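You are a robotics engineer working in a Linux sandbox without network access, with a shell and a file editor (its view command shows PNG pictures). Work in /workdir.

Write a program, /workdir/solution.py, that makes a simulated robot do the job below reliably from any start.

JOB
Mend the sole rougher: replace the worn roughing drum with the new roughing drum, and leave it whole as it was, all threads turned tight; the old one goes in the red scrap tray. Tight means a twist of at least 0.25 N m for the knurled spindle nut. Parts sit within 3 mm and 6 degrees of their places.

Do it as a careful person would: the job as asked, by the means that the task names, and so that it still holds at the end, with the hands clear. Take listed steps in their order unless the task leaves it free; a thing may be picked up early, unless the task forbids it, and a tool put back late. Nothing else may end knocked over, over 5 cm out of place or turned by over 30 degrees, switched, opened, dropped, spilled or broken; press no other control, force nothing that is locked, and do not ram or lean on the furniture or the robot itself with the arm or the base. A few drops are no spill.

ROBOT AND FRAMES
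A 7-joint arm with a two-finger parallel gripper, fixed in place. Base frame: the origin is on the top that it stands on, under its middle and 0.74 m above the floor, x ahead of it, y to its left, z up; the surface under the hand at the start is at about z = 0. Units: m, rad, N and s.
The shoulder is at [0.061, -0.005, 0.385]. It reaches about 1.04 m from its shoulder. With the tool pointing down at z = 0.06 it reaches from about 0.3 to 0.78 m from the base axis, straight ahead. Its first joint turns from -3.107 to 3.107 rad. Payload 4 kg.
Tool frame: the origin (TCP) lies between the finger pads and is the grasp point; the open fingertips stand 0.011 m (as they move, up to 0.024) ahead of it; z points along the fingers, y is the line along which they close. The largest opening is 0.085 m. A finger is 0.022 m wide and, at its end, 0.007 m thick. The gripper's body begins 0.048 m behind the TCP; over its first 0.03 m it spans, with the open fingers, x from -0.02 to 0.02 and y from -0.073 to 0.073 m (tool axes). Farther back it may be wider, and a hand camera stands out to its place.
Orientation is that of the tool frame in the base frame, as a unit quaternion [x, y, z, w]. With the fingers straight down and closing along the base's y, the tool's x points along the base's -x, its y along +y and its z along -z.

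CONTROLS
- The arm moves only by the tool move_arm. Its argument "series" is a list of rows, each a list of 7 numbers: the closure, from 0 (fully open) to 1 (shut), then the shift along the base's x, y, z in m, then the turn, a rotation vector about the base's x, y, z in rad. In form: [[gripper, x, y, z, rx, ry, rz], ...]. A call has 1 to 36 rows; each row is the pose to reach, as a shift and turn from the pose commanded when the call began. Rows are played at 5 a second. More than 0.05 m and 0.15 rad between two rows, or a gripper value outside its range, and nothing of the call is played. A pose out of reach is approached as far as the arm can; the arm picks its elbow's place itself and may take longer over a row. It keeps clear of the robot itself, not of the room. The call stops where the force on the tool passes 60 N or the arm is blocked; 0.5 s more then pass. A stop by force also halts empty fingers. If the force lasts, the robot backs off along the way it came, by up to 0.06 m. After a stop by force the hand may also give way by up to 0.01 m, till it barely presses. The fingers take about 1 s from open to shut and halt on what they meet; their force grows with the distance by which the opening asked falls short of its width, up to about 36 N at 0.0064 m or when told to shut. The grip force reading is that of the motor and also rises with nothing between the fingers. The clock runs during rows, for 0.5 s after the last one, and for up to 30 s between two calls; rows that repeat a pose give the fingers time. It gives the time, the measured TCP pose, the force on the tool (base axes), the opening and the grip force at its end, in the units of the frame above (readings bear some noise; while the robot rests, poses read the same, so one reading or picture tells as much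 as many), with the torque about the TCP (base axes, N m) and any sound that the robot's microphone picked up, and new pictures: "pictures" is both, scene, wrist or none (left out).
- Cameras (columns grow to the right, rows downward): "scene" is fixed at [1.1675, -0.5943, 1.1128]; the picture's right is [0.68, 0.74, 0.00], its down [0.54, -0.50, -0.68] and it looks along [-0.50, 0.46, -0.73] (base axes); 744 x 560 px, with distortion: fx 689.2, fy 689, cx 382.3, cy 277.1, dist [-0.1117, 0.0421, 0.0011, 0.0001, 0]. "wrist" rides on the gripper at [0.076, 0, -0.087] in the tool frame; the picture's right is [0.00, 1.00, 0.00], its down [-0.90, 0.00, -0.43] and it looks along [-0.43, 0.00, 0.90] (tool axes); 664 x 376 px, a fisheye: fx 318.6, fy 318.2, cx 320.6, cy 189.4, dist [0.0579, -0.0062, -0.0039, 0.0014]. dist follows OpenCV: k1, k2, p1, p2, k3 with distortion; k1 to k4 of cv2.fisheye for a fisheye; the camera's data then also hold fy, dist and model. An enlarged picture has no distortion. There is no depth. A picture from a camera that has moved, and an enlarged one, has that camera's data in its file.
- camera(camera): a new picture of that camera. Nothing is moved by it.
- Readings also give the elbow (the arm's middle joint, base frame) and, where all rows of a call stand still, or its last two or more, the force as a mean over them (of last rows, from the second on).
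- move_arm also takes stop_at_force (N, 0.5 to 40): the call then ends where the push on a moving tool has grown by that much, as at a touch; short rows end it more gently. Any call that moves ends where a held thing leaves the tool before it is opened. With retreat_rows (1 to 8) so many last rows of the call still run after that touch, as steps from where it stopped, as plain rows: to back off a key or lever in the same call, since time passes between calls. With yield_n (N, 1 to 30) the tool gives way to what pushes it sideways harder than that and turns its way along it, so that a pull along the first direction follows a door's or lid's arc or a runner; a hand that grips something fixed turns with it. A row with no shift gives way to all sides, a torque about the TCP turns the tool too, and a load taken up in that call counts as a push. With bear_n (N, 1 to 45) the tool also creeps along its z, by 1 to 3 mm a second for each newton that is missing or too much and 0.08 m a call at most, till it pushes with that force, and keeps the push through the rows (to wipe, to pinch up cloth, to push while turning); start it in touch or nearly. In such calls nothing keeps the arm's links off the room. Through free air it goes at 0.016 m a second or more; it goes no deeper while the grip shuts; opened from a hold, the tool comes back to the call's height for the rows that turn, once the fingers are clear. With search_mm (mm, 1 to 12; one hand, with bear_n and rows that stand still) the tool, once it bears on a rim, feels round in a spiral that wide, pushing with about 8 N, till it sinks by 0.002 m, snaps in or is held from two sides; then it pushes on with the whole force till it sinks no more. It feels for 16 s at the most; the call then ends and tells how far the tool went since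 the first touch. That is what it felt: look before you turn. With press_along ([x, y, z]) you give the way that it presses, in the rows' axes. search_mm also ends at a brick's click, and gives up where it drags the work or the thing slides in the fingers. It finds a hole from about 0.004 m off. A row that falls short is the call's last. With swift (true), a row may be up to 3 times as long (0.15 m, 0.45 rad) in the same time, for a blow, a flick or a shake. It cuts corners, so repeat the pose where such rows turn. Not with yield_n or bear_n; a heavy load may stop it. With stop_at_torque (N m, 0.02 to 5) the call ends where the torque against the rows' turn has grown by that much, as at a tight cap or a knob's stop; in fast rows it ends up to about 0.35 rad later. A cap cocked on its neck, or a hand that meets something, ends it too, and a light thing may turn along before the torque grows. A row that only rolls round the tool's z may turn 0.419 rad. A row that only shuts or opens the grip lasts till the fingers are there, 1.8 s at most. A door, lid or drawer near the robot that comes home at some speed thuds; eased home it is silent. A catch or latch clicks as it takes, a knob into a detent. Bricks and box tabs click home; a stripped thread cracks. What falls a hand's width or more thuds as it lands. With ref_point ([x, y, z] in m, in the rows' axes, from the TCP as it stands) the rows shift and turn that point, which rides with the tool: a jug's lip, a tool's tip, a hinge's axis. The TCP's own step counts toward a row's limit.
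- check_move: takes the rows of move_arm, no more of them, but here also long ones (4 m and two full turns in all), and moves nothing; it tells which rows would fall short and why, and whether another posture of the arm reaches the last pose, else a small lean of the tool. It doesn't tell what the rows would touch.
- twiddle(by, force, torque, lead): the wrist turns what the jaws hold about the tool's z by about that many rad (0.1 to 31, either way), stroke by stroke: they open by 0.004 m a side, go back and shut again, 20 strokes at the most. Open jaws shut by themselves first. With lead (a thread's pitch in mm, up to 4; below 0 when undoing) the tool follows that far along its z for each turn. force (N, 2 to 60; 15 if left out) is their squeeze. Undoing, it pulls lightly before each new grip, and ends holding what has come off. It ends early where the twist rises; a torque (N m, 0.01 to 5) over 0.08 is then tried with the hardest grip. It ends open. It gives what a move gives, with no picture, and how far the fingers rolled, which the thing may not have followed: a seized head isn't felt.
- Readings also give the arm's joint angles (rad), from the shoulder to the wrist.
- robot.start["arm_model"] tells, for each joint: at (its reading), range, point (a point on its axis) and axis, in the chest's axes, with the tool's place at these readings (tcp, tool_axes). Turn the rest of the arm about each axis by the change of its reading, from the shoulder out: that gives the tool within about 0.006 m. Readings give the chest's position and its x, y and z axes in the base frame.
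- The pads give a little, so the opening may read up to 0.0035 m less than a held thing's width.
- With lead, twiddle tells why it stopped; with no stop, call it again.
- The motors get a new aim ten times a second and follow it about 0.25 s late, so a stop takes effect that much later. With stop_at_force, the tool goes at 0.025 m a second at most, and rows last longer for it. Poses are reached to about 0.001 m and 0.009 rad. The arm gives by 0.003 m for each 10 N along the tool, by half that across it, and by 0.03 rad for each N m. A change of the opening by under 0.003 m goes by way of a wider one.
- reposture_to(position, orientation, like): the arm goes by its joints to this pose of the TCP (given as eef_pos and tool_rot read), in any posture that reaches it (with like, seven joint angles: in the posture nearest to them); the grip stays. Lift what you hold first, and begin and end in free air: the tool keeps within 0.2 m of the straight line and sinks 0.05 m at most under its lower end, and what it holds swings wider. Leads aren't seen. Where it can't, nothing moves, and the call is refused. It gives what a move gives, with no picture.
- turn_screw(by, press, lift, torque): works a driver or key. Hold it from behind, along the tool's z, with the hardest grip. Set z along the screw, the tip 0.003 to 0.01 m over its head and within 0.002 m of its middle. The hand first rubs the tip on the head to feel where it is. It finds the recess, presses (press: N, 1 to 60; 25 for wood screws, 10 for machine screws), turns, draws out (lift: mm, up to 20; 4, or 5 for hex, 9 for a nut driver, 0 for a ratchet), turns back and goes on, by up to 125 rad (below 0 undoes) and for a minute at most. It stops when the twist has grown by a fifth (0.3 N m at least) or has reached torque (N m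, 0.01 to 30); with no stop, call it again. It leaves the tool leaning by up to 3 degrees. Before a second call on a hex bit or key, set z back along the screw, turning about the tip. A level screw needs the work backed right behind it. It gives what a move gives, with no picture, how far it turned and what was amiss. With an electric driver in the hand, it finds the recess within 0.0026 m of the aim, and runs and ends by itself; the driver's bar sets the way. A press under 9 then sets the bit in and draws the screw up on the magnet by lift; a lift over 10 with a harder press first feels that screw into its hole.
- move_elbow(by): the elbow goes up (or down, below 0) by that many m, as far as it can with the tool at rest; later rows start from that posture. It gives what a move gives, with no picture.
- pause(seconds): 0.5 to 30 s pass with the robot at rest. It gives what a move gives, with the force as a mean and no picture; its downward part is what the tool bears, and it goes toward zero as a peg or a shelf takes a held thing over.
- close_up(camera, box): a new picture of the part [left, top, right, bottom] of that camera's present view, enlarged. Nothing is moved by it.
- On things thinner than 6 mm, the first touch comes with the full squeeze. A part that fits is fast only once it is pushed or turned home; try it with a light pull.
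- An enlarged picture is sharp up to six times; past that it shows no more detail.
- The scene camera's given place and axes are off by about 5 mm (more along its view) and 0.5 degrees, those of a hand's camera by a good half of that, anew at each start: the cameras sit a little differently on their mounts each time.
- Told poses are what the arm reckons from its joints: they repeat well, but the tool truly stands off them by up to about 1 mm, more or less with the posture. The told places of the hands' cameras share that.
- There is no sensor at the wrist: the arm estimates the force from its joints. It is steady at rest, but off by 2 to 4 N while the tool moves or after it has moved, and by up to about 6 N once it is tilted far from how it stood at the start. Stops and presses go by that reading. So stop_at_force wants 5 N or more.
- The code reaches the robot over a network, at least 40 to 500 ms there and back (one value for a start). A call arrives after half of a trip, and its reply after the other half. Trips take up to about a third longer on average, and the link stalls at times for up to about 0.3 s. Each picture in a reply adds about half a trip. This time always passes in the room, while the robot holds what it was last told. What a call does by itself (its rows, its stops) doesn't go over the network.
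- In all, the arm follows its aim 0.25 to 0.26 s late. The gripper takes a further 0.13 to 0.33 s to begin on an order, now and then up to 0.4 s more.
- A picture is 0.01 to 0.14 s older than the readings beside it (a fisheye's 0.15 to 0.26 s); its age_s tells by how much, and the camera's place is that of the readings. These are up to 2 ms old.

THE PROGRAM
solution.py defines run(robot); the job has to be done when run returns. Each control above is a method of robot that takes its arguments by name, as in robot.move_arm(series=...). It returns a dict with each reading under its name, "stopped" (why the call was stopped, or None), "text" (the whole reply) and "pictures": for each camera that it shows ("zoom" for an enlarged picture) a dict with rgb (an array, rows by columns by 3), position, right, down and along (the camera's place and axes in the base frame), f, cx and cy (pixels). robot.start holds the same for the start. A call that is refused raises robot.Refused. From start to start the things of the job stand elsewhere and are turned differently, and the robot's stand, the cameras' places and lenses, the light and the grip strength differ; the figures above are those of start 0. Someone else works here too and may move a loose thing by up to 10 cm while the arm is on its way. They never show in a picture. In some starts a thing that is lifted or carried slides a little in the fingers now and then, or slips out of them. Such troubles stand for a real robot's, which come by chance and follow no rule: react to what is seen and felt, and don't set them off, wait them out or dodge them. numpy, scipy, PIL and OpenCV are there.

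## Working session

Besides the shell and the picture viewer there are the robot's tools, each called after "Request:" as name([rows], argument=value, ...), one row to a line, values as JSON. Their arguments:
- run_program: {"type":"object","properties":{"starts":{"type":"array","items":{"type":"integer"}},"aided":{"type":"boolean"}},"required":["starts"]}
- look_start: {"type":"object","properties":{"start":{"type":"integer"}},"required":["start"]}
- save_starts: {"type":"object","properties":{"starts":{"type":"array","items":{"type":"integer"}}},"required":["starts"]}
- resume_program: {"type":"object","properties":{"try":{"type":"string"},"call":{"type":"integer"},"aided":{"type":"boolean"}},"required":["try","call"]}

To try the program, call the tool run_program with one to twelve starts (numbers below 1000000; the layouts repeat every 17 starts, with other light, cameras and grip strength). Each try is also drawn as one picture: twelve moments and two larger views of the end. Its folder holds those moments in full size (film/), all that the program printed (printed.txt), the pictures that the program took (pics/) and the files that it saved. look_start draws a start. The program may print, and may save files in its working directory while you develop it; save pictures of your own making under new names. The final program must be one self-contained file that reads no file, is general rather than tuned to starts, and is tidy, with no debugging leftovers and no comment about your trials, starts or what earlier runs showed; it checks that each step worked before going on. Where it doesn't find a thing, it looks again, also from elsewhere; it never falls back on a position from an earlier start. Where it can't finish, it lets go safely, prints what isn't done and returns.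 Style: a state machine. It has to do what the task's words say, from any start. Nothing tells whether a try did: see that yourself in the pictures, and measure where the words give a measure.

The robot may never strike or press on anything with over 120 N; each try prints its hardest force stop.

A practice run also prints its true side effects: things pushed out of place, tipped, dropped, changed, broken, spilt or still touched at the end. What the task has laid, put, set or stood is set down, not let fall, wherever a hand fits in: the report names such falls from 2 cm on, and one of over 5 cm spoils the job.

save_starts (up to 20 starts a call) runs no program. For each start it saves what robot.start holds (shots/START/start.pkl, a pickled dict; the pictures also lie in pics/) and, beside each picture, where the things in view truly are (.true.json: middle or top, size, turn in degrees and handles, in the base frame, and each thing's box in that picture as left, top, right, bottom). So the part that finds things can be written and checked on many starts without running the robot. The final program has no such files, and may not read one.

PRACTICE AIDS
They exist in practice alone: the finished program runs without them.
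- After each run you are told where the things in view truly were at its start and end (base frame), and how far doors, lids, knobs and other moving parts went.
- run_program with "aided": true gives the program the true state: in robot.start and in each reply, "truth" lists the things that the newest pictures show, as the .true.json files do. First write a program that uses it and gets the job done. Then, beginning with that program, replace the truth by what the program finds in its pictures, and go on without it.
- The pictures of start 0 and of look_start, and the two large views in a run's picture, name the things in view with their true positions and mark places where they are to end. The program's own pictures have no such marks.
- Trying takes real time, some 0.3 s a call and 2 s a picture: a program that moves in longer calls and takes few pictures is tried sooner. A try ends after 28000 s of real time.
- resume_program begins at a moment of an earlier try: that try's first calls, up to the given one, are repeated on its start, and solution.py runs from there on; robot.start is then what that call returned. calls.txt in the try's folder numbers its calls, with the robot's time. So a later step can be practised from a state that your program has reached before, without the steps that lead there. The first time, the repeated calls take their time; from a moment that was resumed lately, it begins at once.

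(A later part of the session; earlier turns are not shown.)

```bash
            sighting = search(part.shape, [view], [turn @ stance for turn in turns], pose[:3, 3], extent, doubt,
                              self.bodies(part))
            if sighting.rating > 0.65:
                break
        return sighting

    def measure_held(self, view):
        """Finds how the part sits between the fingers now."""
        part, tool = self.part, self.arm.tool
        steps = 0.001 * tool[:3, [0, 2]].T
        turns = turns_of(part.shape, part.period if part is nut else 0)
        scans = [view.scan(part.shape, shifted(tool @ self.held @ turn, slide * steps[1]), steps)
                 for turn in turns for slide in (0, 12)]
        starts = [tool @ self.held, *(pose for _, pose in sorted(scans, key=lambda scan: -scan[0])[:3])]
        sighting = best_of(fit(part.shape, pose, [view], (0.004, 0.004, 0.006, 0.04, 0.04, 0.1), self.bodies())
                           for pose in starts)
        if sighting.rating > SEEN:
            self.held = inverse(tool) @ sighting.pose
        return sighting.rating > SEEN

    def find_fallen(self, views, around, extent):
        """Looks for the part in any position: on the table, on the machine's base, or on the spindle."""
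        part = self.part
        stacked = [bottom_of(other, pose) + 2 * other.shape.middle[2] for other, pose in self.places.items()
                   if other not in (part, guard) and self.on_axis(pose)]
        levels = [(0.0, around, extent), (BLOCK_TOP, self.machine[:3, 3], 0.1),
                  *((level, self.machine[:3, 3], 0.03) for level in (max(stacked, default=new_drum.seat), SPINDLE_TOP))]
        levels = [level for level in levels if np.abs(level[1] - around)[:2].max() < extent + level[2]]
        found = []
        for leans in ((0, np.pi / 2, np.pi), np.radians((25, 55, 125, 155))):
            found += [search(part.shape, views, stances(part, leans, level), *region, LOOSE, self.bodies(part))
                      for level, *region in levels if len(stances(part, leans, level))]
            if best_of(found).rating > 0.62:
                break
        return best_of(found)

    def settled(self, pose):
        """The pose, stood exactly upright on the table or centred on the spindle if it nearly is so."""
        part = self.part
        if part.reversible and lean_of(pose) > np.pi / 2:
            pose = turned_over(part, pose)
        if lean_of(pose) < 0.12 and abs(pose[2, 3]) < 0.004:
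            return upright(*pose[:2, 3], 0, yaw_of(pose))
        if self.on_axis(pose) and part is not guard:
            return upright(*self.machine[:2, 3], pose[2, 3], yaw_of(pose))
        return pose

    # ------------------------------------------------------------ planning

    def cheapest(self, options, opening, lift):
        """The grasp with the least cost, once reach, nearness to other things and earlier failures count in."""
        spheres, bodies, rated = hand_spheres(opening), self.bodies(self.part), []
        for option in options:
            tool = option.tool
            cost = option.cost + max(strain(pose) for pose in (tool, backed(tool, 0.12), raised(tool, lift)))
            cost += sum(2 for pose in self.failures if apart(pose, tool) < 0.02
                        and np.linalg.norm(turn_between(pose, tool)) < 0.3)
            if cost < np.inf and gaps([tool], spheres, [(TABLE, np.eye(4))]).min() > -0.001:
                rated.append(option._replace(cost=cost))
        best = None
        for option in sorted(rated, key=lambda option: option.cost):
            if best is not None and option.cost > best.cost:
                break
            sweep = [move(option.tool, by) for move in (backed, raised) for by in (0, 0.015, 0.035, 0.06, 0.09, 0.12)]
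            gap = gaps(sweep, spheres, bodies)
            cost = option.cost + 1500 * (np.maximum(0, 0.015 - gap) ** 2).sum()
            if gap.min() > -0.003 and (best is None or cost < best.cost):
                best = option._replace(cost=cost)
        return best

    def grasps(self):
        """All the ways to grip the part. One that is not upright is gripped askew, so that it can be set down erect."""
        part, seen = self.part, self.places[self.part]
        standing = lean_of(seen) < 0.3
        tilts = part.tilt + np.array([0, 0.3, 0.6]) if standing else np.arange(-2.6, 1.1, 0.1)
        poses = [seen, turned_over(part, seen)] if part.reversible and not standing else [seen]
        for pose, (rank, hold), tilt in itertools.product(poses, enumerate(part.holds), tilts):
            for heading in hold.headings:
                tool = pose @ hand_on(hold, heading, tilt)
                if tool[2, 2] > -0.25 or (tool[2, 0] < -0.2 and not standing) or abs(tool[2, 1]) > 0.7:
                    continue
                tool = raised(tool, max(0.0, bottom_of(part, pose) + 0.0015 - lowest_fingertip(tool, hold)))
                cost = 4 * abs(tilt - np.clip(tilt, *TILT_RANGE)) + 3 * abs(tool[2, 1])
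                if standing:
                    cost += 3 * rank + 4 * (tilt - part.tilt)
                else:
                    cost += 0.5 * abs(tilt) + 20 * (part is brush and (rank == 0) == (abs(tilt) > 1.1))
                if part is guard and standing:
                    cost += min(1.0, strain(raised(self.machine, part.seat) @ inverse(pose) @ tool))
                yield Grasp(cost, tool, pose, hold)

    def placing(self, setting):
        """The tool's pose that gives the held part its setting, or comes as near to that as the hand can tilt."""
        tool = setting @ inverse(self.held)
        tilt = np.arctan2(tool[2, 0], -tool[2, 2])
        screwing = self.part is nut and self.goal == SEATED
        if screwing or tilt != np.clip(tilt, *TILT_RANGE):
            tool = hand_pose((0, 0, 0), heading_of(tool), 0 if screwing else np.clip(tilt, *TILT_RANGE))
            pose = tool @ self.held
            tool = shifted(tool, setting[:3, 3] - (*pose[:2, 3], bottom_of(self.part, pose)))
        return raised(tool, max(0.0, 0.0005 - lowest_fingertip(tool, self.grip.hold)))

    def plan_setting(self):
        """Chooses where and at which turn the held part goes down, and gives the tool's pose for that."""
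        part, goal = self.steps[0]
        grip = inverse(self.grip.pose) @ self.grip.tool
        tilt = np.arccos(np.clip(-grip[2, 2], -1, 1))
        fit_for_goal = self.grip.hold is part.holds[0] and lean_of(self.grip.pose) < 0.3
        fit_for_goal &= part is not nut or (tilt < 0.1 and lean_of(frame(turn=(np.pi, 0, 0)) @ self.held) < 0.12)
        choices = [(ASIDE, spot) for spot in self.parking_spots(part)]
        if goal != ASIDE and fit_for_goal:
            choices.insert(0, (goal, raised(self.tray, TRAY_FLOOR) if goal == IN_TRAY else raised(self.machine, part.seat)))
        for self.goal, place in choices:
            place = upright(*place[:3, 3], yaw_of(self.machine))
            yaws = [0] if part is guard and self.goal == SEATED else wrap(ALL_ROUND)
            settings = [place @ upright(0, 0, 0, yaw) for yaw in yaws]
            options = [Grasp(abs(yaw) if part is guard else 0, self.placing(setting), setting, self.grip.hold)
                       for yaw, setting in zip(yaws, settings)]
            best = self.cheapest(options, self.grip.hold.width + 0.014, self.hover_height(place))
            if best is not None:
                self.setting = best.pose
                return best.tool
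        raise Setback("there is no place to put it")

    def hover_height(self, place):
        """How far over its place a part has to be before it may move sideways."""
        return SPINDLE_TOP + 0.032 - place[2, 3] if apart(place, self.machine) < 0.06 else 0.055

    # ------------------------------------------------------------ the states

    def survey(self):
        self.machine, self.places = None, {}
        self.machine = self.find_machine()
        self.places = {guard: raised(self.machine, guard.seat)}
        middle = self.machine[:3, 3]
        tour = ((0.38, -np.pi / 2), (0.26, -np.pi / 2), (0.26, 0), (0.26, np.pi / 2), (0.38, np.pi / 2), (0.38, 0))
        views = [self.look_over(middle, height, roll, "both" if k == 5 else "wrist") for k, (height, roll) in enumerate(tour)]
        self.calibrate(views)
        self.places = {part: raised(self.machine, part.seat) for part in [worn_drum, *STACK]}
        wide = [views[0], *views[4:]]
        stance = upright(0, 0, 0, yaw_of(self.machine))
        seeming = search(MACHINE, [self.arm.view("scene")], [stance], middle, 0.03, LEVEL)
        if seeming.rating > SEEN:
            self.scene_shift = self.machine @ inverse(seeming.pose)
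            wide.append(self.scene_view())
        behind = apply(self.machine, (0, 0.25, 0))
        leaflet = search(LEAFLET, wide, [upright(0, 0, 0, yaw) @ stance for yaw in np.arange(-0.56, 0.6, 0.07)],
                         behind, 0.35, LEVEL, self.bodies())
        self.leaflet = leaflet.pose if leaflet.rating > 0.25 else None
        self.tray = self.find_on_table("scrap tray", TRAY, turns_of(TRAY, np.pi / 2), wide, middle)
        self.places[new_drum] = self.find_on_table(new_drum.name, NEW_DRUM, [np.eye(4)], wide, middle)
        self.map_table(views)
        return State.CHOOSE

    def choose(self):
        while self.steps and self.achieved(*self.steps[0]):
            self.steps.pop(0)
            self.troubles, self.failures = 0, []
        return State.APPROACH if self.steps else State.FINISH

    def approach(self):
        """Comes down on the part in two stages and looks at each, as it may be moved meanwhile."""
        part = self.part
        for _ in range(5):
            self.grip = self.cheapest(self.grasps(), self.opening_for(part.holds[0]), self.hover_height(self.places[part]))
            if self.grip is None:
                raise Setback("it cannot be reached")
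            self.arm.width = self.opening_for(self.grip.hold)
            self.travel(backed(self.grip.tool, 0.12))
            for distance in (0.12, 0.04):
                self.arm.line(backed(self.grip.tool, distance))
                believed, sighting = self.places[part], self.sight(self.arm.look())
                if self.on_axis(believed) and (part is not nut or sighting.rating < SEEN):
                    return State.GRASP
                if sighting.rating < SEEN:
                    raise Setback("it is not where it was")
                self.places[part] = found = self.settled(sighting.pose)
                if not part.period and lean_of(found) < 0.01:
                    found = upright(*found[:3, 3], yaw_of(self.grip.pose))
                change = found @ inverse(believed if part.period or lean_of(found) > 0.01 else self.grip.pose)
                moved = apart(found, believed) > (0.01 if distance > 0.1 else 0.004)
                if moved or np.linalg.norm(turn_between(np.eye(4), change)) > 0.2:
                    self.arm.line(backed(self.grip.tool, 0.12))
                    break
                self.grip = self.grip._replace(tool=change @ self.grip.tool, pose=change @ self.grip.pose)
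            else:
                return State.GRASP
        raise Setback("it does not keep still")

    @staticmethod
    def opening_for(hold):
        return min(WIDEST, hold.width + 0.018)

    def grasp(self):
        tool, hold = self.grip.tool, self.grip.hold
        self.arm.line(backed(tool, 0.03))
        if self.arm.press_to(tool) and np.linalg.norm((self.arm.aim - tool)[:3, 3]) > 0.002:
            self.failures.append(tool)
            raise Setback("the fingers have met something")
        if self.part is nut and self.on_axis(self.grip.pose):
            return State.UNSCREW
        return self.close_on(hold.width - SQUEEZE, inverse(tool) @ self.grip.pose)

    def close_on(self, width, held):
        self.arm.set_fingers(width)
        if abs(self.arm.reading["opening"] - self.grip.hold.width) > 0.004:
            self.failures.append(self.grip.tool)
            raise Setback("the fingers have not closed on it")
        self.arm.held_width, self.held = self.grip.hold.width, held
        del self.places[self.part]
        return State.LIFT

    def unscrew(self):
        self.tight, options = False, {}
        for _ in range(5):
            why = self.arm.twiddle(by=-25, force=20, lead=-PITCH, **options)
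            if "come off" in why:
                return self.close_on(self.grip.hold.width - 0.0072, inverse(self.grip.tool) @ self.grip.pose)
            options = {"torque": 1.5} if why else {}
        raise Setback("it does not come off")

    def lift(self):
        pose = self.arm.aim @ self.held
        foot = frame((*pose[:2, 3], bottom_of(self.part, pose)))
        rise = self.hover_height(foot) if foot[2, 3] < SPINDLE_TOP + 0.03 else 0.0
        self.arm.line(raised(self.arm.aim, rise), 0.015)
        return State.CARRY

    def carry(self):
        """Takes the part over its place, and looks at how it is held and, at the tray, where that now stands."""
        for _ in range(5):
            tool = self.plan_setting()
            if self.goal != IN_TRAY:
                self.travel(raised(tool, self.hover_height(self.setting)))
                self.measure_held(self.arm.look())
                return State.LOWER
            self.travel(raised(tool, 0.14))
            for height in (0.14, 0.06):
                self.arm.line(raised(self.placing(self.setting), height))
                view = self.arm.look()
                self.measure_held(view)
                before, self.tray = self.tray, self.sight_tray(view)
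                self.setting[:2, 3] = self.tray[:2, 3]
                if apart(before, self.tray) > 0.01:
                    break
            else:
                return State.LOWER
        raise Setback("the tray does not keep still")

    def sight_tray(self, view):
        turns, around = turns_of(TRAY, np.pi / 2), self.tray[:3, 3]
        others = [body for body in self.bodies() if body[0] is not TRAY_WALLS]
        sighting = search(TRAY, [view], turns, around, 0.13, LEVEL, [*others, (self.part.shape, self.arm.tool @ self.held)])
        return sighting.pose if sighting.rating > SEEN else self.find_on_table("scrap tray", TRAY, turns, [], around)

    def lower(self):
        """Lowers the part till it rests, and makes sure that it has come all the way down."""
        part, fitting = self.part, self.goal == SEATED
        tool = self.placing(self.setting)
        if fitting and self.failures:
            bearing = 2.4 * len(self.failures)
            tool = shifted(tool, 0.002 * np.array([np.cos(bearing), np.sin(bearing), 0]))
        rest = SPINDLE_TOP - 0.002 if part is nut and fitting else self.setting[2, 3]
        tool = raised(tool, rest - self.setting[2, 3])
        self.arm.line(raised(tool, self.hover_height(self.setting) - 0.012 - (rest - self.setting[2, 3])))
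        if not fitting:
            self.arm.line(raised(tool, 0.012))
        touched = self.arm.press_to(raised(tool, -0.009))
        short = self.arm.aim[2, 3] - tool[2, 3]
        if touched and short > 0.0025 and self.measure_held(self.arm.look()):
            short = bottom_of(part, self.arm.tool @ self.held) - rest
        if not touched or short > (0.003 if fitting else 0.008):
            self.failures.append(tool)
            raise Setback("it has not come to rest in its place")
        return State.SCREW if part is nut and fitting else State.RELEASE

    def screw(self):
        start, why = self.arm.aim[2, 3], ""
        self.held, self.arm.held_width, self.places[nut] = None, None, self.setting
        while not why and start - self.arm.aim[2, 3] < SPINDLE_TOP - nut.seat + 0.002:
            why = self.arm.twiddle(by=25, force=30, lead=PITCH, torque=TIGHT)
        self.tight = "torque asked for" in why and start - self.arm.aim[2, 3] > 0.008
        return State.RELEASE

    def release(self):
        """Lets go, backs off and looks at where the part has come to lie."""
        part = self.part
        toppling = self.held is not None and lean_of(self.arm.aim @ self.held) > 0.3
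        self.places[part], self.held = self.setting, None
        self.arm.set_fingers(self.grip.hold.width + 0.014)
        self.arm.line(backed(self.arm.aim, 0.02), 0.01)
        self.arm.line(backed(self.arm.aim, 0.05))
        if toppling:
            return State.HUNT
        sighting = self.sight(self.arm.look())
        if sighting.rating < SEEN:
            raise Setback("it is not seen where it was put")
        self.places[part] = self.settled(sighting.pose) if self.goal != IN_TRAY else sighting.pose
        if self.goal == self.steps[0][1] and not self.achieved(*self.steps[0]):
            raise Setback("it does not sit as it should")
        return State.CHOOSE

    def hunt(self):
        """Looks for a part whose place is in doubt: from high above, and then from close by and from two sides."""
        part = self.part
        self.arm.set_fingers(max(self.arm.width, self.arm.reading["opening"] + 0.012))
        self.arm.line(backed(self.arm.aim, 0.07 if self.arm.aim[2, 3] < 0.3 else 0.0), 0.015)
        lost = self.places[part][:3, 3]
        self.places[part] = frame(lost * (1, 1, 0)) if part is guard else self.places[part]
        self.arm.width = WIDEST
        for place, views in self.look_about(lost):
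            rough = self.find_fallen(views, place, 0.3)
            if rough.rating < 0.3:
                continue
            self.places[part], middle = rough.pose, apply(rough.pose, part.shape.middle)
            views = [self.look_over(middle, middle[2] + part.shape.radius + 0.09, roll) for roll in (1.3, 0, -1.3)]
            exact = self.find_fallen(views, apply(rough.pose, part.shape.middle), 0.015)
            if exact.rating > SEEN:
                self.places[part] = self.settled(exact.pose)
                return State.CHOOSE
        print(f"The {part.name} is nowhere to be seen.")
        return State.GIVE_UP

    def give_up(self):
        """Sets down whatever is still held."""
        if self.held is not None:
            self.steps.insert(0, (self.part, ASIDE))
            try:
                for state in (self.lift, self.carry, self.lower, self.release):
                    state()
            finally:
                self.steps.pop(0)
        return State.FINISH

    def finish(self):
        for part, goal in self.steps:
            print(f"Not done: the {part.name} is not {goal}.")
        if not self.steps:
            print("The sole rougher is mended.")
        self.arm.set_fingers(max(self.arm.width, self.arm.reading["opening"] + 0.012))
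        self.arm.line(raised(self.arm.aim, float(np.clip(0.34 - self.arm.aim[2, 3], 0, 0.12))))
        return State.DONE


def run(robot):
    Mending(robot).run()
E
python3 - <<'E'
s=open('/workdir/dev/a_base.py').read()
i=s.index('import cv2')
s='''"""Mends the sole rougher: takes it apart, swaps the worn drum for the new one and builds it up again.

Things are found by fitting models of their edges to the pictures. A state machine works through the steps,
looks at each result, and goes looking for any part that has slipped, fallen or been moved.
"""
import collections
import contextlib
import dataclasses
import enum
import itertools

'''+s[i:]
open('/workdir/dev/a_base.py','w').write(s)
E
cat > dev/z_log.py <<'E'


# ---- DEV ONLY
import json as _json, time as _time
np.set_printoptions(precision=1,suppress=True,linewidth=200)
_N={'guard':'spindle guard','spindle nut':'knurled spindle nut','clamp flange':'clamp flange','brass brush':'brass brush','spacer':'spindle spacer','worn drum':'worn roughing drum','new drum':'new roughing drum'}
class _Tap:
    def __init__(s,r):
        s.r=r; s.start=r.start; s.Refused=r.Refused; s.log=[]; s.tag='start'; s.n=0; s.out=open('trace.txt','w'); s.truth=None; s.note(r.start)
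    def note(s,x):
        if x.get('pictures'):
            s.truth=x.get('truth')
            s.log.append(dict(tag=s.tag,call=s.n,tool=frame(x['eef_pos'],Rotation.from_quat(x['tool_rot']).as_rotvec()).tolist(),w=x['opening'],cams=list(x['pictures']),truth=x.get('truth')))
            _json.dump(s.log,open('log.json','w'))
    def say(s,*a): print(*a,file=s.out,flush=True)
    def __getattr__(s,name):
        def call(**k):
            x=getattr(s.r,name)(**k); s.n+=1; s.note(x)
            extra=[l[:150] for l in x['text'].split('\n') if l and not l.startswith('joints allow') and l.split(':')[0] not in ('mean force','time_s','eef_pos','tool_rot','contact_force','moment','opening','grasp_force','joint angles','elbow','chest position','chest axes')]
            s.say(f"  {s.n} {name}[{len(k.get('series',[]))}{' '+k['pictures'] if 'pictures' in k else ''}] t={x['time_s']} p={x['eef_pos']} F={x['contact_force']} w={x['opening']} g={x['grasp_force']} q={np.round(x['joint angles'],2).tolist()}",extra or '')
            return x
        return call
    def err(s,part,pose):
        if pose is None: return 'none'
        for t in s.truth or []:
            if t['name']==_N[part.name]:
                return f"err={(apply(pose,part.shape.middle)-t['centre'])*1e3} lean={np.degrees(lean_of(pose)):.1f}/{t['tilt']}"+(f" yaw={np.degrees(wrap((yaw_of(pose)-np.radians(t['yaw']))*2*np.pi/part.period))*part.period/2/np.pi:.1f}" if part.period else '')
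        return f'at={pose[:3,3]*1e3} lean={np.degrees(lean_of(pose)):.1f}'
def _wrap(cls,name,before=None,after=None):
    f=getattr(cls,name)
    def g(self,*a,**k):
        if before: before(self,*a)
        r=f(self,*a,**k)
        if after: after(self,r,*a)
        return r
    setattr(cls,name,g)
def _hook(tap):
    for st in State:
        if st is not State.DONE:
            def b(m,st=st):
                tap.tag=st.name.lower()+' '+(m.part.name if m.steps else ''); tap.say('STATE',tap.tag,m.steps[0][1] if m.steps else '')
                if st is State.GRASP: tap.say('  grip cost %.2f'%m.grip.cost,np.round(joints_for(m.grip.tool),2).tolist())
            _wrap(Mending,st.name.lower(),b)
    _wrap(Mending,'sight',None,lambda m,r,v:tap.say(f'  SIGHT {tap.tag} {r.rating:.2f}',tap.err(m.part,r.pose)))
    _wrap(Mending,'find_fallen',None,lambda m,r,*a:(tap.say(f'  FALLEN {tap.tag} {r.rating:.2f}',tap.err(m.part,r.pose)),print(f'  FALLEN {r.rating:.2f}',tap.err(m.part,r.pose))))
    def bh(m,v): m._h=m.held
    _wrap(Mending,'measure_held',bh,lambda m,r,v:tap.say(f'  HELD {tap.tag} {r} shift={(m.held-m._h)[:3,3]*1e3}',tap.err(m.part,m.arm.tool@m.held)))
    _wrap(Mending,'calibrate',None,lambda m,r,v:tap.say('  CAL',m.machine[:3,3]*1e3,'%.2f'%np.degrees(yaw_of(m.machine)),m.arm.mount[:3,3]*1e3,np.round(np.degrees(turn_between(np.eye(4),m.arm.mount)),2).tolist(),tap.err(guard,raised(m.machine,.034))))
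    _wrap(Mending,'survey',None,lambda m,r:tap.say('  SURVEY tray',m.tray[:3,3]*1e3,'leaflet',None if m.leaflet is None else m.leaflet[:3,3]*1e3,'drum',m.places[new_drum][:3,3]*1e3))
    _wrap(Mending,'recover',lambda m,st,e:(tap.say('SETBACK',st,repr(e)),print('call',tap.n,end=' ')))
    _wrap(Arm,'unwind',lambda a,h:tap.say('  UNWIND'))
def run(robot):
    tap=_Tap(robot); _hook(tap); m=Mending(tap); m.run(); print('cpu %.0f'%_time.process_time())
E
cat > build.sh <<'E'
#!/bin/bash
cd /workdir/dev; cat a_base.py b_shapes.py c_sight.py d_arm.py e_job.py > ../solution.py
for f in "$@"; do cat $f.py >> ../solution.py; done
cd ..; python3 -c "import runpy; runpy.run_path('solution.py')"
E
chmod +x build.sh; ./build.sh z_log; sed -i "s/('a_base','b_shapes','c_sight')/('a_base','b_shapes','c_sight','d_arm','e_job')/" dev/data.py; python3 - <<'E'
exec(open('/workdir/dev/data.py').read())
for t in (hand_pose((.4,.1,.1),1,.6),hand_pose((.33,0,.02),.3,0),hand_pose((.5,-.1,.3),-2,-.5)):
    q=joints_for(t); print(q,np.abs(tool_at(q)-t).max())
E
wc -l solution.py
```

```text
[-0.19  0.85  0.    2.5   0.94 -0.7   0.31] 4.996003610813204e-16
[ 0.    0.93  0.    2.43 -0.   -0.22  0.3 ] 3.3306690738754696e-16
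[-0.56  0.48  0.    1.73 -0.57  1.08 -1.13] 4.440892098500626e-16
1316 solution.py
```

```bash
cd /workdir; cat build.sh; wc -l dev/*.py solution.py; ls runs | tail -20
```

```text
#!/bin/bash
cd /workdir/dev; cat a_base.py b_shapes.py c_sight.py d_arm.py e_job.py > ../solution.py
for f in "$@"; do cat $f.py >> ../solution.py; done
cd ..; python3 -c "import runpy; runpy.run_path('solution.py')"
    84 dev/a_base.py
   210 dev/aided1.py
   157 dev/b_shapes.py
   196 dev/c_sight.py
    20 dev/cam.py
   206 dev/d_arm.py
    74 dev/data.py
    24 dev/e1.py
    10 dev/e2.py
    35 dev/e3.py
    58 dev/e4.py
   620 dev/e_job.py
    16 dev/kin.py
    39 dev/lib0.py
    52 dev/lib1.py
    13 dev/o1.py
    22 dev/o2.py
    53 dev/z_log.py
  1316 solution.py
  3205 total
004_start7
005_start7
006_start7
007_start7
008_start0
008_start3
008_start8
009_start0
009_start3
009_start8
010_start1
010_start11
010_start12
010_start15
010_start2
010_start4
010_start5
010_start9
011_start4
012_start9
```

```bash
cd /workdir; cat dev/a_base.py dev/b_shapes.py
```

```text
"""Mends the sole rougher: takes it apart, swaps the worn drum for the new one and builds it up again.

Things are found by fitting models of their edges to the pictures. A state machine works through the steps,
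looks at each result, and goes looking for any part that has slipped, fallen or been moved.
"""
import collections
import contextlib
import dataclasses
import enum
import itertools

import cv2
import numpy as np
from scipy.spatial.transform import Rotation

UP = np.array([0.0, 0.0, 1.0])


# ---------------------------------------------------------------- poses (4 x 4 matrices)

def wrap(angle):
    return (angle + np.pi) % (2 * np.pi) - np.pi


def frame(position=(0, 0, 0), turn=(0, 0, 0)):
    pose = np.eye(4)
    pose[:3, :3] = Rotation.from_rotvec(turn).as_matrix()
    pose[:3, 3] = position
    return pose


def upright(x, y, z=0.0, yaw=0.0):
    return frame((x, y, z), (0, 0, yaw))


def inverse(pose):
    out = np.eye(4)
    out[:3, :3] = pose[:3, :3].T
    out[:3, 3] = -pose[:3, :3].T @ pose[:3, 3]
    return out


def apply(pose, points):
    return np.asarray(points, float) @ pose[:3, :3].T + pose[:3, 3]


def shifted(pose, by):
    return frame(by) @ pose


def raised(pose, by):
    return shifted(pose, (0, 0, by))


def turn_between(first, second):
    return Rotation.from_matrix(second[:3, :3] @ first[:3, :3].T).as_rotvec()


def blend(first, second, share):
    pose = frame(turn=share * turn_between(first, second)) @ first
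    pose[:3, 3] = first[:3, 3] + share * (second[:3, 3] - first[:3, 3])
    return pose


def yaw_of(pose):
    return np.arctan2(pose[1, 0], pose[0, 0])


def lean_of(pose):
    return np.arccos(np.clip(pose[2, 2], -1, 1))


def hand_pose(position, heading, tilt=0.0):
    """Fingers down with the camera towards the heading; a tilt swings the fingers that way too."""
    return frame(position, (0, 0, heading)) @ frame(turn=(np.pi, 0, 0)) @ frame(turn=(0, tilt, 0))


def heading_of(tool):
    return np.arctan2(tool[0, 1], -tool[1, 1])


def fingertip(opening):
    """How far the fingertips stand ahead of the TCP."""
    return np.sqrt(0.057 ** 2 - (opening / 2 - 0.005) ** 2) - 0.032


# ---------------------------------------------------------------- shapes, built of convex prisms

COLOURS = {  # ranges of hue (degrees), saturation and brightness
    "yellow": ((30, 65), (0.45, 1), (0.12, 1)), "teal": ((60, 205), (0.07, 0.55), (0.15, 0.9)),
    "red": ((-15, 20), (0.36, 1), (0.15, 1)), "blue": ((192, 240), (0.3, 1), (0.12, 1)),
    "dark": ((-30, 330), (0, 0.4), (0, 0.52)), "grey": ((-30, 330), (0, 0.17), (0.2, 1)),
    "pale": ((-30, 330), (0, 0.35), (0.45, 1)), "table": ((15, 70), (0.05, 0.42), (0.3, 1))}


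def circle(radius, corners=32, start=0.0, end=None):
    angles = np.linspace(start, start + 2 * np.pi if end is None else end, corners, endpoint=end is not None)
    return radius * np.column_stack([np.cos(angles), np.sin(angles)])


def oblong(half_x, half_y, rounding=0.0, middle=(0, 0)):
    signs = ((1, 1), (-1, 1), (-1, -1), (1, -1))
    arcs = [circle(rounding, 5 if rounding else 1, k * np.pi / 2, (k + 1) * np.pi / 2) for k in range(4)]
    inner = np.array([half_x, half_y]) - rounding
    return np.vstack([arc + inner * sign for arc, sign in zip(arcs, signs)]) + middle


def trace(outline, height, step):
    """Evenly spaced points round an outline, with its direction and outward normal at each."""
    sides = np.roll(outline, -1, 0) - outline
    lengths = np.linalg.norm(sides, axis=1)
    starts = np.cumsum(lengths) - lengths
    count = max(12, int(lengths.sum() / step))
    run = (np.arange(count) + 0.5) * lengths.sum() / count
    side = np.searchsorted(starts, run) - 1
    along = np.column_stack([sides[side] / lengths[side, None], np.zeros(count)])
    points = np.column_stack([outline[side], np.full(count, height)]) + along * (run - starts[side])[:, None]
    return points, along, np.cross(along, UP)


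class Prism:
    """A convex solid: its planes, samples of its edges (point, direction, the two normals that meet there)
    and coloured patches (point, normal) on its side and ends. A hole is an outline drawn on both ends."""

    def __init__(self, outline, bottom, top, side=None, ends=None, hole=None, step=0.003, pose=np.eye(4)):
        walls = np.cross(np.column_stack([np.roll(outline, -1, 0) - outline, np.zeros(len(outline))]), UP)
        walls /= np.linalg.norm(walls, axis=1, keepdims=True)
        edges, creases, patches, colours = [], [], [], []
        for height, facing in ((top, UP), (bottom, -UP)):
            edges += [(point, along, facing, out) for point, along, out in zip(*trace(outline, height, step))]
            if hole is not None:
                edges += [(point, along, facing, facing) for point, along, _ in zip(*trace(hole, height, step))]
            if ends:
                points = trace(0.72 * outline + 0.28 * outline.mean(0), height, 4 * step)[0]
                patches += [(point, facing) for point in points]
                colours += [list(COLOURS).index(ends)] * len(points)
        if side:
            points, _, outs = trace(outline, (bottom + top) / 2, 4 * step)
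            patches += zip(points, outs)
            colours += [list(COLOURS).index(side)] * len(points)
        creases += [True] * len(edges)
        for corner, before, after in zip(outline, np.roll(walls, 1, 0), walls):
            for height in np.arange(bottom + step, top - step / 2, step):
                edges.append((np.r_[corner, height], UP, before, after))
                creases.append(before @ after < 0.6)
        self.creases, self.colours = np.array(creases), np.array(colours, int)
        self.edges = np.reshape(edges, (-1, 4, 3)) @ pose[:3, :3].T
        self.patches = np.reshape(patches, (-1, 2, 3)) @ pose[:3, :3].T
        self.edges[:, 0] += pose[:3, 3]
        self.patches[:, 0] += pose[:3, 3]
        self.normals = np.vstack([walls, UP, -UP]) @ pose[:3, :3].T
        self.offsets = np.r_[(walls[:, :2] * outline).sum(1), top, -bottom] + self.normals @ pose[:3, 3]

    def distance(self, points):
        return (points @ self.normals.T - self.offsets).max(-1)

    def hides(self, eye, points):
        rate = (eye - points) @ self.normals.T + 1e-12
        crossing = (self.offsets - 0.0006 - points @ self.normals.T) / rate
        return np.where(rate < 0, crossing, 0).max(1, initial=0) < np.where(rate > 0, crossing, 1).min(1)


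class Shape:
    def __init__(self, *prisms):
        self.prisms = prisms
        edges, creases, patches, colours = (np.concatenate([getattr(prism, name) for prism in prisms])
                                            for name in ("edges", "creases", "patches", "colours"))
        bare = self.distance(edges[:, 0]) > -0.0004
        self.edges, self.creases, self.points = edges[bare], creases[bare], edges[bare, 0]
        bare = self.distance(patches[:, 0] + 0.001 * patches[:, 1]) > 0
        self.patches, self.colours = patches[bare], colours[bare]
        self.middle = (self.points.min(0) + self.points.max(0)) / 2
        self.radius = np.linalg.norm(self.points - self.middle, axis=1).max()

    def distance(self, points):
        return np.min([prism.distance(points) for prism in self.prisms], 0)

    def hides(self, eye, points):
        return np.any([prism.hides(eye, points) for prism in self.prisms], 0)

    def edges_facing(self, eye):
        """Creases show from either side, curved walls only at their outline."""
        first, second = (((eye - self.points) * self.edges[:, k]).sum(1) > 0 for k in (2, 3))
        return self.edges[np.where(self.creases, first | second, first ^ second)]

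    def patches_facing(self, eye):
        rays = eye - self.patches[:, 0]
        facing = (rays * self.patches[:, 1]).sum(1) > 0.3 * np.linalg.norm(rays, axis=1)
        return self.patches[facing, 0], self.colours[facing]


def distance_to(bodies, points):
    """Distance of points from the nearest of some (shape, pose) bodies."""
    return np.min([shape.distance(apply(inverse(pose), points)) for shape, pose in bodies], 0)


def hidden_by(bodies, eye, points):
    hidden = np.zeros(len(points), bool)
    for shape, pose in bodies:
        hidden |= shape.hides(apply(inverse(pose), eye), apply(inverse(pose), points))
    return hidden


def ring(radius, bottom, top, side=None, ends=None, corners=32):
    return Prism(circle(radius, corners), bottom, top, side, ends, circle(0.0072, 16), 0.002)


def block(half_x, half_y, bottom, top, pose=np.eye(4)):
    return Prism(oblong(half_x, half_y), bottom, top, step=1, pose=pose)


def guard_prisms(foot):
    ears = [Prism(oblong(0.0138, 0.0113, 0.003, (x, 0)), foot, foot + 0.006, hole=circle(0.0054, 12) + (x, 0))
            for x in (-0.0623, 0.0623)]
    return [Prism(circle(0.0508, 24, -np.pi / 6, 7 * np.pi / 6), foot, foot + 0.1275, "yellow", "yellow", step=0.004),
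            Prism(oblong(0.021, 0.0067, 0.002, (0, 0.0117)), foot + 0.126, foot + 0.1457), *ears]


BLOCK_TOP, SPINDLE_TOP, TRAY_FLOOR = 0.034, 0.140, 0.004
BASE = Shape(Prism(oblong(0.1048, 0.0743, 0.010), 0, 0.004, step=0.006),
             Prism(oblong(0.0831, 0.069, 0.006), 0.002, 0.032, None, "teal", step=0.006))
MACHINE = Shape(*BASE.prisms, *guard_prisms(BLOCK_TOP))
GUARD = Shape(*guard_prisms(0))
NUT = Shape(ring(0.019, 0.004, 0.018, "dark", "dark", corners=10), ring(0.011, 0, 0.005))
FLANGE = Shape(ring(0.021, 0, 0.012, None, "grey"))
BRUSH = Shape(ring(0.036, 0, 0.012, None, "yellow"), ring(0.018, 0.011, 0.024))
SPACER = Shape(ring(0.015, 0, 0.014, "blue", "blue"))
WORN_DRUM = Shape(ring(0.0265, 0, 0.036, None, "dark"))
NEW_DRUM = Shape(ring(0.0265, 0, 0.036, "red", "dark"))
TRAY = Shape(Prism(oblong(0.0633, 0.0633, 0.012), 0, 0.040, "red", "red", step=0.005))
BOARD = frame((0, -0.0965, 0), (1.1, 0, 0))
LEAFLET = Shape(Prism(oblong(0.21, 0.149, middle=(0, 0.149)), -0.002, 0, None, "pale", step=0.012, pose=BOARD),
                Prism(oblong(0.047, 0.035, middle=(0.101, 0.048)), 0, 0.0002, None, "teal", step=0.006, pose=BOARD))

TABLE = Shape(block(2, 2, -0.1, 0))
ROBOT_STAND = Shape(block(0.11, 0.18, 0, 0.12, frame((0.02, 0, 0))), block(0.06, 0.06, 0, 0.45, frame((0.06, 0, 0))))
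SPINDLE = Shape(Prism(circle(0.006, 8), 0.03, SPINDLE_TOP, step=1),
                *(block(0.003, 0.003, 0.03, 0.05, frame((x, 0, 0))) for x in (-0.0623, 0.0623)))
TRAY_WALLS = Shape(*(block(0.003, 0.065, 0, 0.04, upright(0, 0, 0, k * np.pi / 2) @ frame((0.062, 0, 0)))
                     for k in range(4)))
LEAFLET_STAND = Shape(block(0.21, 0.15, -0.1, 0, BOARD @ frame((0, 0.15, 0))))
```

```bash
cd /workdir; cat dev/c_sight.py
```

```text
# ---------------------------------------------------------------- seeing

def look_up(image, pixels):
    columns, rows = (np.clip(pixels[..., k] + 0.5, 0, image.shape[1 - k] - 1).astype(int) for k in (0, 1))
    return image[rows, columns]


class View:
    """One picture with its camera; a picture from the wrist also knows where the fingers hide things."""

    def __init__(self, picture, tool=None, opening=None, mount=np.eye(4)):
        self.lens, self.pose, self.grains = picture, frame(picture["position"]), {}
        axes = np.column_stack([picture[name] for name in ("right", "down", "along")])
        self.pose[:3, :3] = Rotation.from_matrix(axes).as_matrix()
        self.pose = self.pose @ mount
        image = cv2.GaussianBlur(np.asarray(picture["rgb"], np.float32), (0, 0), 0.6)
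        self.slopes = [cv2.Scharr(image, -1, *axis) / 32 for axis in ((1, 0), (0, 1))]
        self.open = np.zeros(image.shape[:2], np.uint8)
        self.open[3:-3, 3:-3] = 1
        if tool is not None:
            self.mask_fingers(tool, opening)
        shades = cv2.cvtColor(cv2.GaussianBlur(image, (0, 0), 0.8) / 255, cv2.COLOR_RGB2HSV).clip(0, (360, 1, 1))
        shades[..., 0] = (shades[..., 0] + 30) % 360 - 30
        self.colours = sum((cv2.inRange(shades, *np.transpose(ranges)) & self.open).astype(int) << bit
                           for bit, ranges in enumerate(COLOURS.values()))

    def mask_fingers(self, tool, opening):
        half, tip = opening / 2, fingertip(opening)
        for sign in (-1, 1):
            for box in (((-0.012, 0.012), (half - 0.0005, half + 0.009), (tip - 0.040, tip + 0.001)),
                        ((-0.016, 0.016), (half + 0.004, half + 0.018), (tip - 0.050, tip - 0.014)),
                        ((-0.022, 0.022), (half / 2 - 0.005, half / 2 + 0.055), (-0.060, tip - 0.040))):
                corners = np.array(list(itertools.product(*box))) * (1, sign, 1)
                hull = cv2.convexHull(self.project(apply(tool, corners)).round().astype(np.int32))
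                cv2.fillConvexPoly(self.open, hull, 0)

    def project(self, points, mount=np.eye(4)):
        local = apply(inverse(self.pose @ mount), points)
        depth = np.maximum(local[..., 2], 1e-4)
        x, y = local[..., 0] / depth, local[..., 1] / depth
        square, k = x * x + y * y, self.lens["dist"]
        if self.lens["model"] == "fisheye":
            radius = np.sqrt(square) + 1e-9
            angle = np.arctan(radius)
            scale = angle * np.polyval([*k[::-1], 1], angle * angle) / radius
            x, y = x * scale, y * scale
        else:
            square = np.minimum(square, 1.0)
            scale = np.polyval([k[4], k[1], k[0], 1], square)
            x, y = (x * scale + 2 * k[2] * x * y + k[3] * (square + 2 * x * x),
                    y * scale + 2 * k[3] * x * y + k[2] * (square + 2 * y * y))
        return np.stack([self.lens["f"] * x + self.lens["cx"], self.lens["fy"] * y + self.lens["cy"]], -1)

    def grain(self, blur):
        """The direction of the picture's edges, as a complex number at twice the angle of their normal."""
        if blur not in self.grains:
            dx, dy = self.slopes
            xx, xy, yy = (cv2.GaussianBlur((a * b).sum(-1) * self.open, (0, 0), blur)
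                          for a, b in ((dx, dx), (dx, dy), (dy, dy)))
            self.grains[blur] = (xx - yy + 2j * xy) / (xx + yy + 60 / blur) * self.open
        return self.grains[blur]

    def scan(self, shape, pose, steps):
        """Tries the pose on a grid spanned by two steps; gives the best agreement of edges and colours, and where."""
        grid = np.array(list(itertools.product(range(-SCAN, SCAN + 1), repeat=2)))

        def pixels(points):
            at = self.project(apply(pose, points) + np.vstack([np.zeros(3), steps])[:, None])
            return at[0] + np.tensordot(grid, at[1:] - at[0], 1)

        eye = apply(inverse(pose), self.pose[:3, 3])
        patches, colours = shape.patches_facing(eye)
        colour = (look_up(self.colours, pixels(patches)) >> colours & 1).mean(1) if len(patches) else np.ones(1)
        if colour.max() < 0.3:
            return 0.0, pose
        edges = shape.edges_facing(eye)
        edges = edges[::len(edges) // 120 + 1]
        edges = edges[~shape.hides(eye, edges[:, 0])]
        at, ahead = (self.project(apply(pose, edges[:, 0] + share * edges[:, 1])) for share in (0, 1e-4))
        direction = np.exp(-2j * np.angle((ahead - at) @ (1, 1j)))
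        stride = np.linalg.norm(steps[0]) * self.lens["f"] / np.linalg.norm(eye - shape.middle)
        grain = look_up(self.grain(float(np.clip(round(0.7 * stride) / 2, 1, 4))), pixels(edges[:, 0]))
        score = -(grain * direction).real.mean(1) * np.minimum(0.3 + colour, 1)
        return score.max(), shifted(pose, grid[score.argmax()] @ steps)

    def match(self, shape, pose, others, reach, mount):
        """For the shape's visible edge samples: the sample, its normal in the picture, the nearest edge, its merit."""
        edges = shape.edges_facing(apply(inverse(pose), self.pose[:3, 3]))
        world = apply(pose, edges[:, 0])
        pixels = self.project(world, mount)
        along = self.project(world + 1e-4 * edges[:, 1] @ pose[:3, :3].T, mount) - pixels
        length = np.linalg.norm(along, axis=1)
        seen = (look_up(self.open, pixels) > 0) & (length > 0.25 * np.median(length))
        seen[seen] = ~hidden_by([(shape, pose), *others], self.pose[:3, 3], world[seen])
        if not seen.any():
            return np.zeros((0, 3)), np.zeros((0, 2)), np.zeros((0, 2)), np.zeros(0)
        pixels, along = pixels[seen], along[seen] / length[seen, None]
        normals = along[:, ::-1] * (1, -1)
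        steps = np.arange(-reach - 0.5, reach + 0.75, 0.5)
        probes = (pixels[:, None] + steps[:, None] * normals[:, None]).astype(np.float32)
        slopes = np.stack([cv2.remap(slope, probes, None, cv2.INTER_CUBIC) for slope in self.slopes], -1)
        across, askew = ((np.einsum("nsck,nk->nsc", slopes, way) ** 2).sum(-1) for way in (normals, along))
        strength = np.sqrt(np.maximum(across - 2 * askew, 0))
        before, middle, after = strength[:, :-2], strength[:, 1:-1], strength[:, 2:]
        merit = (middle >= before) * (middle > after) * middle / (middle + 8) * look_up(self.open, probes[:, 1:-1])
        best = np.argmax(merit * np.exp(-(steps[1:-1] / reach) ** 2), 1)
        before, middle, after, merit = (rows[np.arange(len(best)), best] for rows in (before, middle, after, merit))
        offsets = steps[1:-1][best] + np.clip((after - before) / (4 * (2 * middle - before - after) + 1e-6), -0.5, 0.5)
        return edges[seen, 0], normals, pixels + offsets[:, None] * normals, merit

    def colour_share(self, shape, pose, others):
        """How well the least fitting of the shape's colours shows where it should."""
        patches, colours = shape.patches_facing(apply(inverse(pose), self.pose[:3, 3]))
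        world = apply(pose, patches)
        seen = look_up(self.open, self.project(world)) > 0
        seen &= ~hidden_by([(shape, pose), *others], self.pose[:3, 3], world)
        hits = look_up(self.colours, self.project(world)) >> colours & 1
        shares = [hits[seen & (colours == bit)] for bit in set(colours)]
        return min([share.mean() for share in shares if len(share) > 2], default=0.5)


SCAN = 7
Sighting = collections.namedtuple("Sighting", "rating pose mount")


def fit(shape, pose, views, doubt, others=(), mount_doubt=(0,) * 6, reaches=(5, 3, 2, 2)):
    """Pulls a shape's edges onto those in the views. The doubts are those of the pose, along and about the
    shape's own axes, and of the camera's mount. The rating tells how much of the shape was then seen."""
    doubt = np.r_[doubt, mount_doubt]
    free, change = np.flatnonzero(doubt), np.zeros(12)

    def changed(change):
        return (pose @ frame(shape.middle + change[:3], change[3:6]) @ frame(-shape.middle),
                frame(change[6:9], change[9:]))

    def misses(change):
        moved, mount = changed(change)
        return np.concatenate([((view.project(apply(moved, points), mount) - found) * normals).sum(1)
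                               for view, (points, normals, found, _) in zip(views, matches)])

    for reach in reaches:
        moved, mount = changed(change)
        matches = [view.match(shape, moved, others, reach, mount) for view in views]
        merit = np.concatenate([match[3] for match in matches])
        if len(merit) < 20:
            return Sighting(0.0, pose, np.eye(4))
        miss, step = misses(change), np.zeros(len(free))
        slope = np.column_stack([(misses(change + 1e-6 * np.eye(12)[k]) - miss) / 1e-6 for k in free])
        for _ in range(6):
            weight = merit / (1 + ((miss + slope @ step) / (0.4 * reach)) ** 2) ** 2
            step = -np.linalg.solve((slope.T * weight) @ slope + np.diag(doubt[free] ** -2.0),
                                    (slope.T * weight) @ miss + change[free] / doubt[free] ** 2)
        change[free] += step
    moved, mount = changed(change)
    met = np.minimum(2.5 * merit, 1) * np.exp(-(miss + slope @ step) ** 2)
    seen = np.array([len(match[3]) for match in matches])
    due = np.array([len(shape.edges_facing(apply(inverse(moved), view.pose[:3, 3]))) for view in views])
    colour = np.average([view.colour_share(shape, moved, others) for view in views], weights=seen)
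    edges = met.sum() / max(seen.sum(), 0.45 * due.max())
    return Sighting(edges * min(0.2 + 1.3 * colour, 1), moved, mount)


def best_of(sightings):
    return max(sightings, key=lambda sighting: sighting.rating, default=Sighting(0.0, None, None))


def scan_step(shape):
    return np.clip(shape.radius / 12, 0.0015, 0.008)


def turns_of(shape, period=2 * np.pi):
    """Turns about the vertical, so close that a scan at one of them meets the shape's edges."""
    count = max(1, int(np.ceil(period * shape.radius / (2.5 * scan_step(shape)))))
    return [upright(0, 0, 0, period * k / count) for k in range(count)]


def search(shape, views, stances, around, extent, doubt, others=()):
    """The best sighting of a shape in one of some stances (poses over the origin) within a level square."""
    step = scan_step(shape)
    count = int(np.ceil(extent / ((2 * SCAN + 1) * step) - 0.5))
    cells = np.array(list(itertools.product(range(-count, count + 1), repeat=2))) * (2 * SCAN + 1) * step + around[:2]
    middles = np.column_stack([cells, np.full(len(cells), apply(stances[0], shape.middle)[2])])
    core = shape.middle + 0.7 * (shape.points[::5] - shape.middle)
    scans = []
    for view in views:
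        gaps = cv2.distanceTransform(1 - (view.colours >> shape.colours[-1] & 1).astype(np.uint8), cv2.DIST_L2, 3)
        size = (SCAN * step + shape.radius / 2) * view.lens["f"] / np.linalg.norm(middles - view.pose[:3, 3], axis=1)
        pixels = view.project(middles)
        inside = ((pixels > -size[:, None]) & (pixels < np.add(view.open.shape[::-1], size[:, None]))).all(1)
        scans += [view.scan(shape, shifted(stance, (*cell, 0)), step * np.eye(3)[:2])
                  for cell in cells[inside & (look_up(gaps, pixels) < size)] for stance in stances]
    ranked = (pose for score, pose in sorted(scans, key=lambda scan: -scan[0]) if score > 0.1)
    vacant = (pose for pose in ranked if not others or np.mean(distance_to(others, apply(pose, core)) < 0) < 0.3)
    return best_of(fit(shape, pose, views, doubt, others) for pose in itertools.islice(vacant, 6 * len(views) + 2))
```

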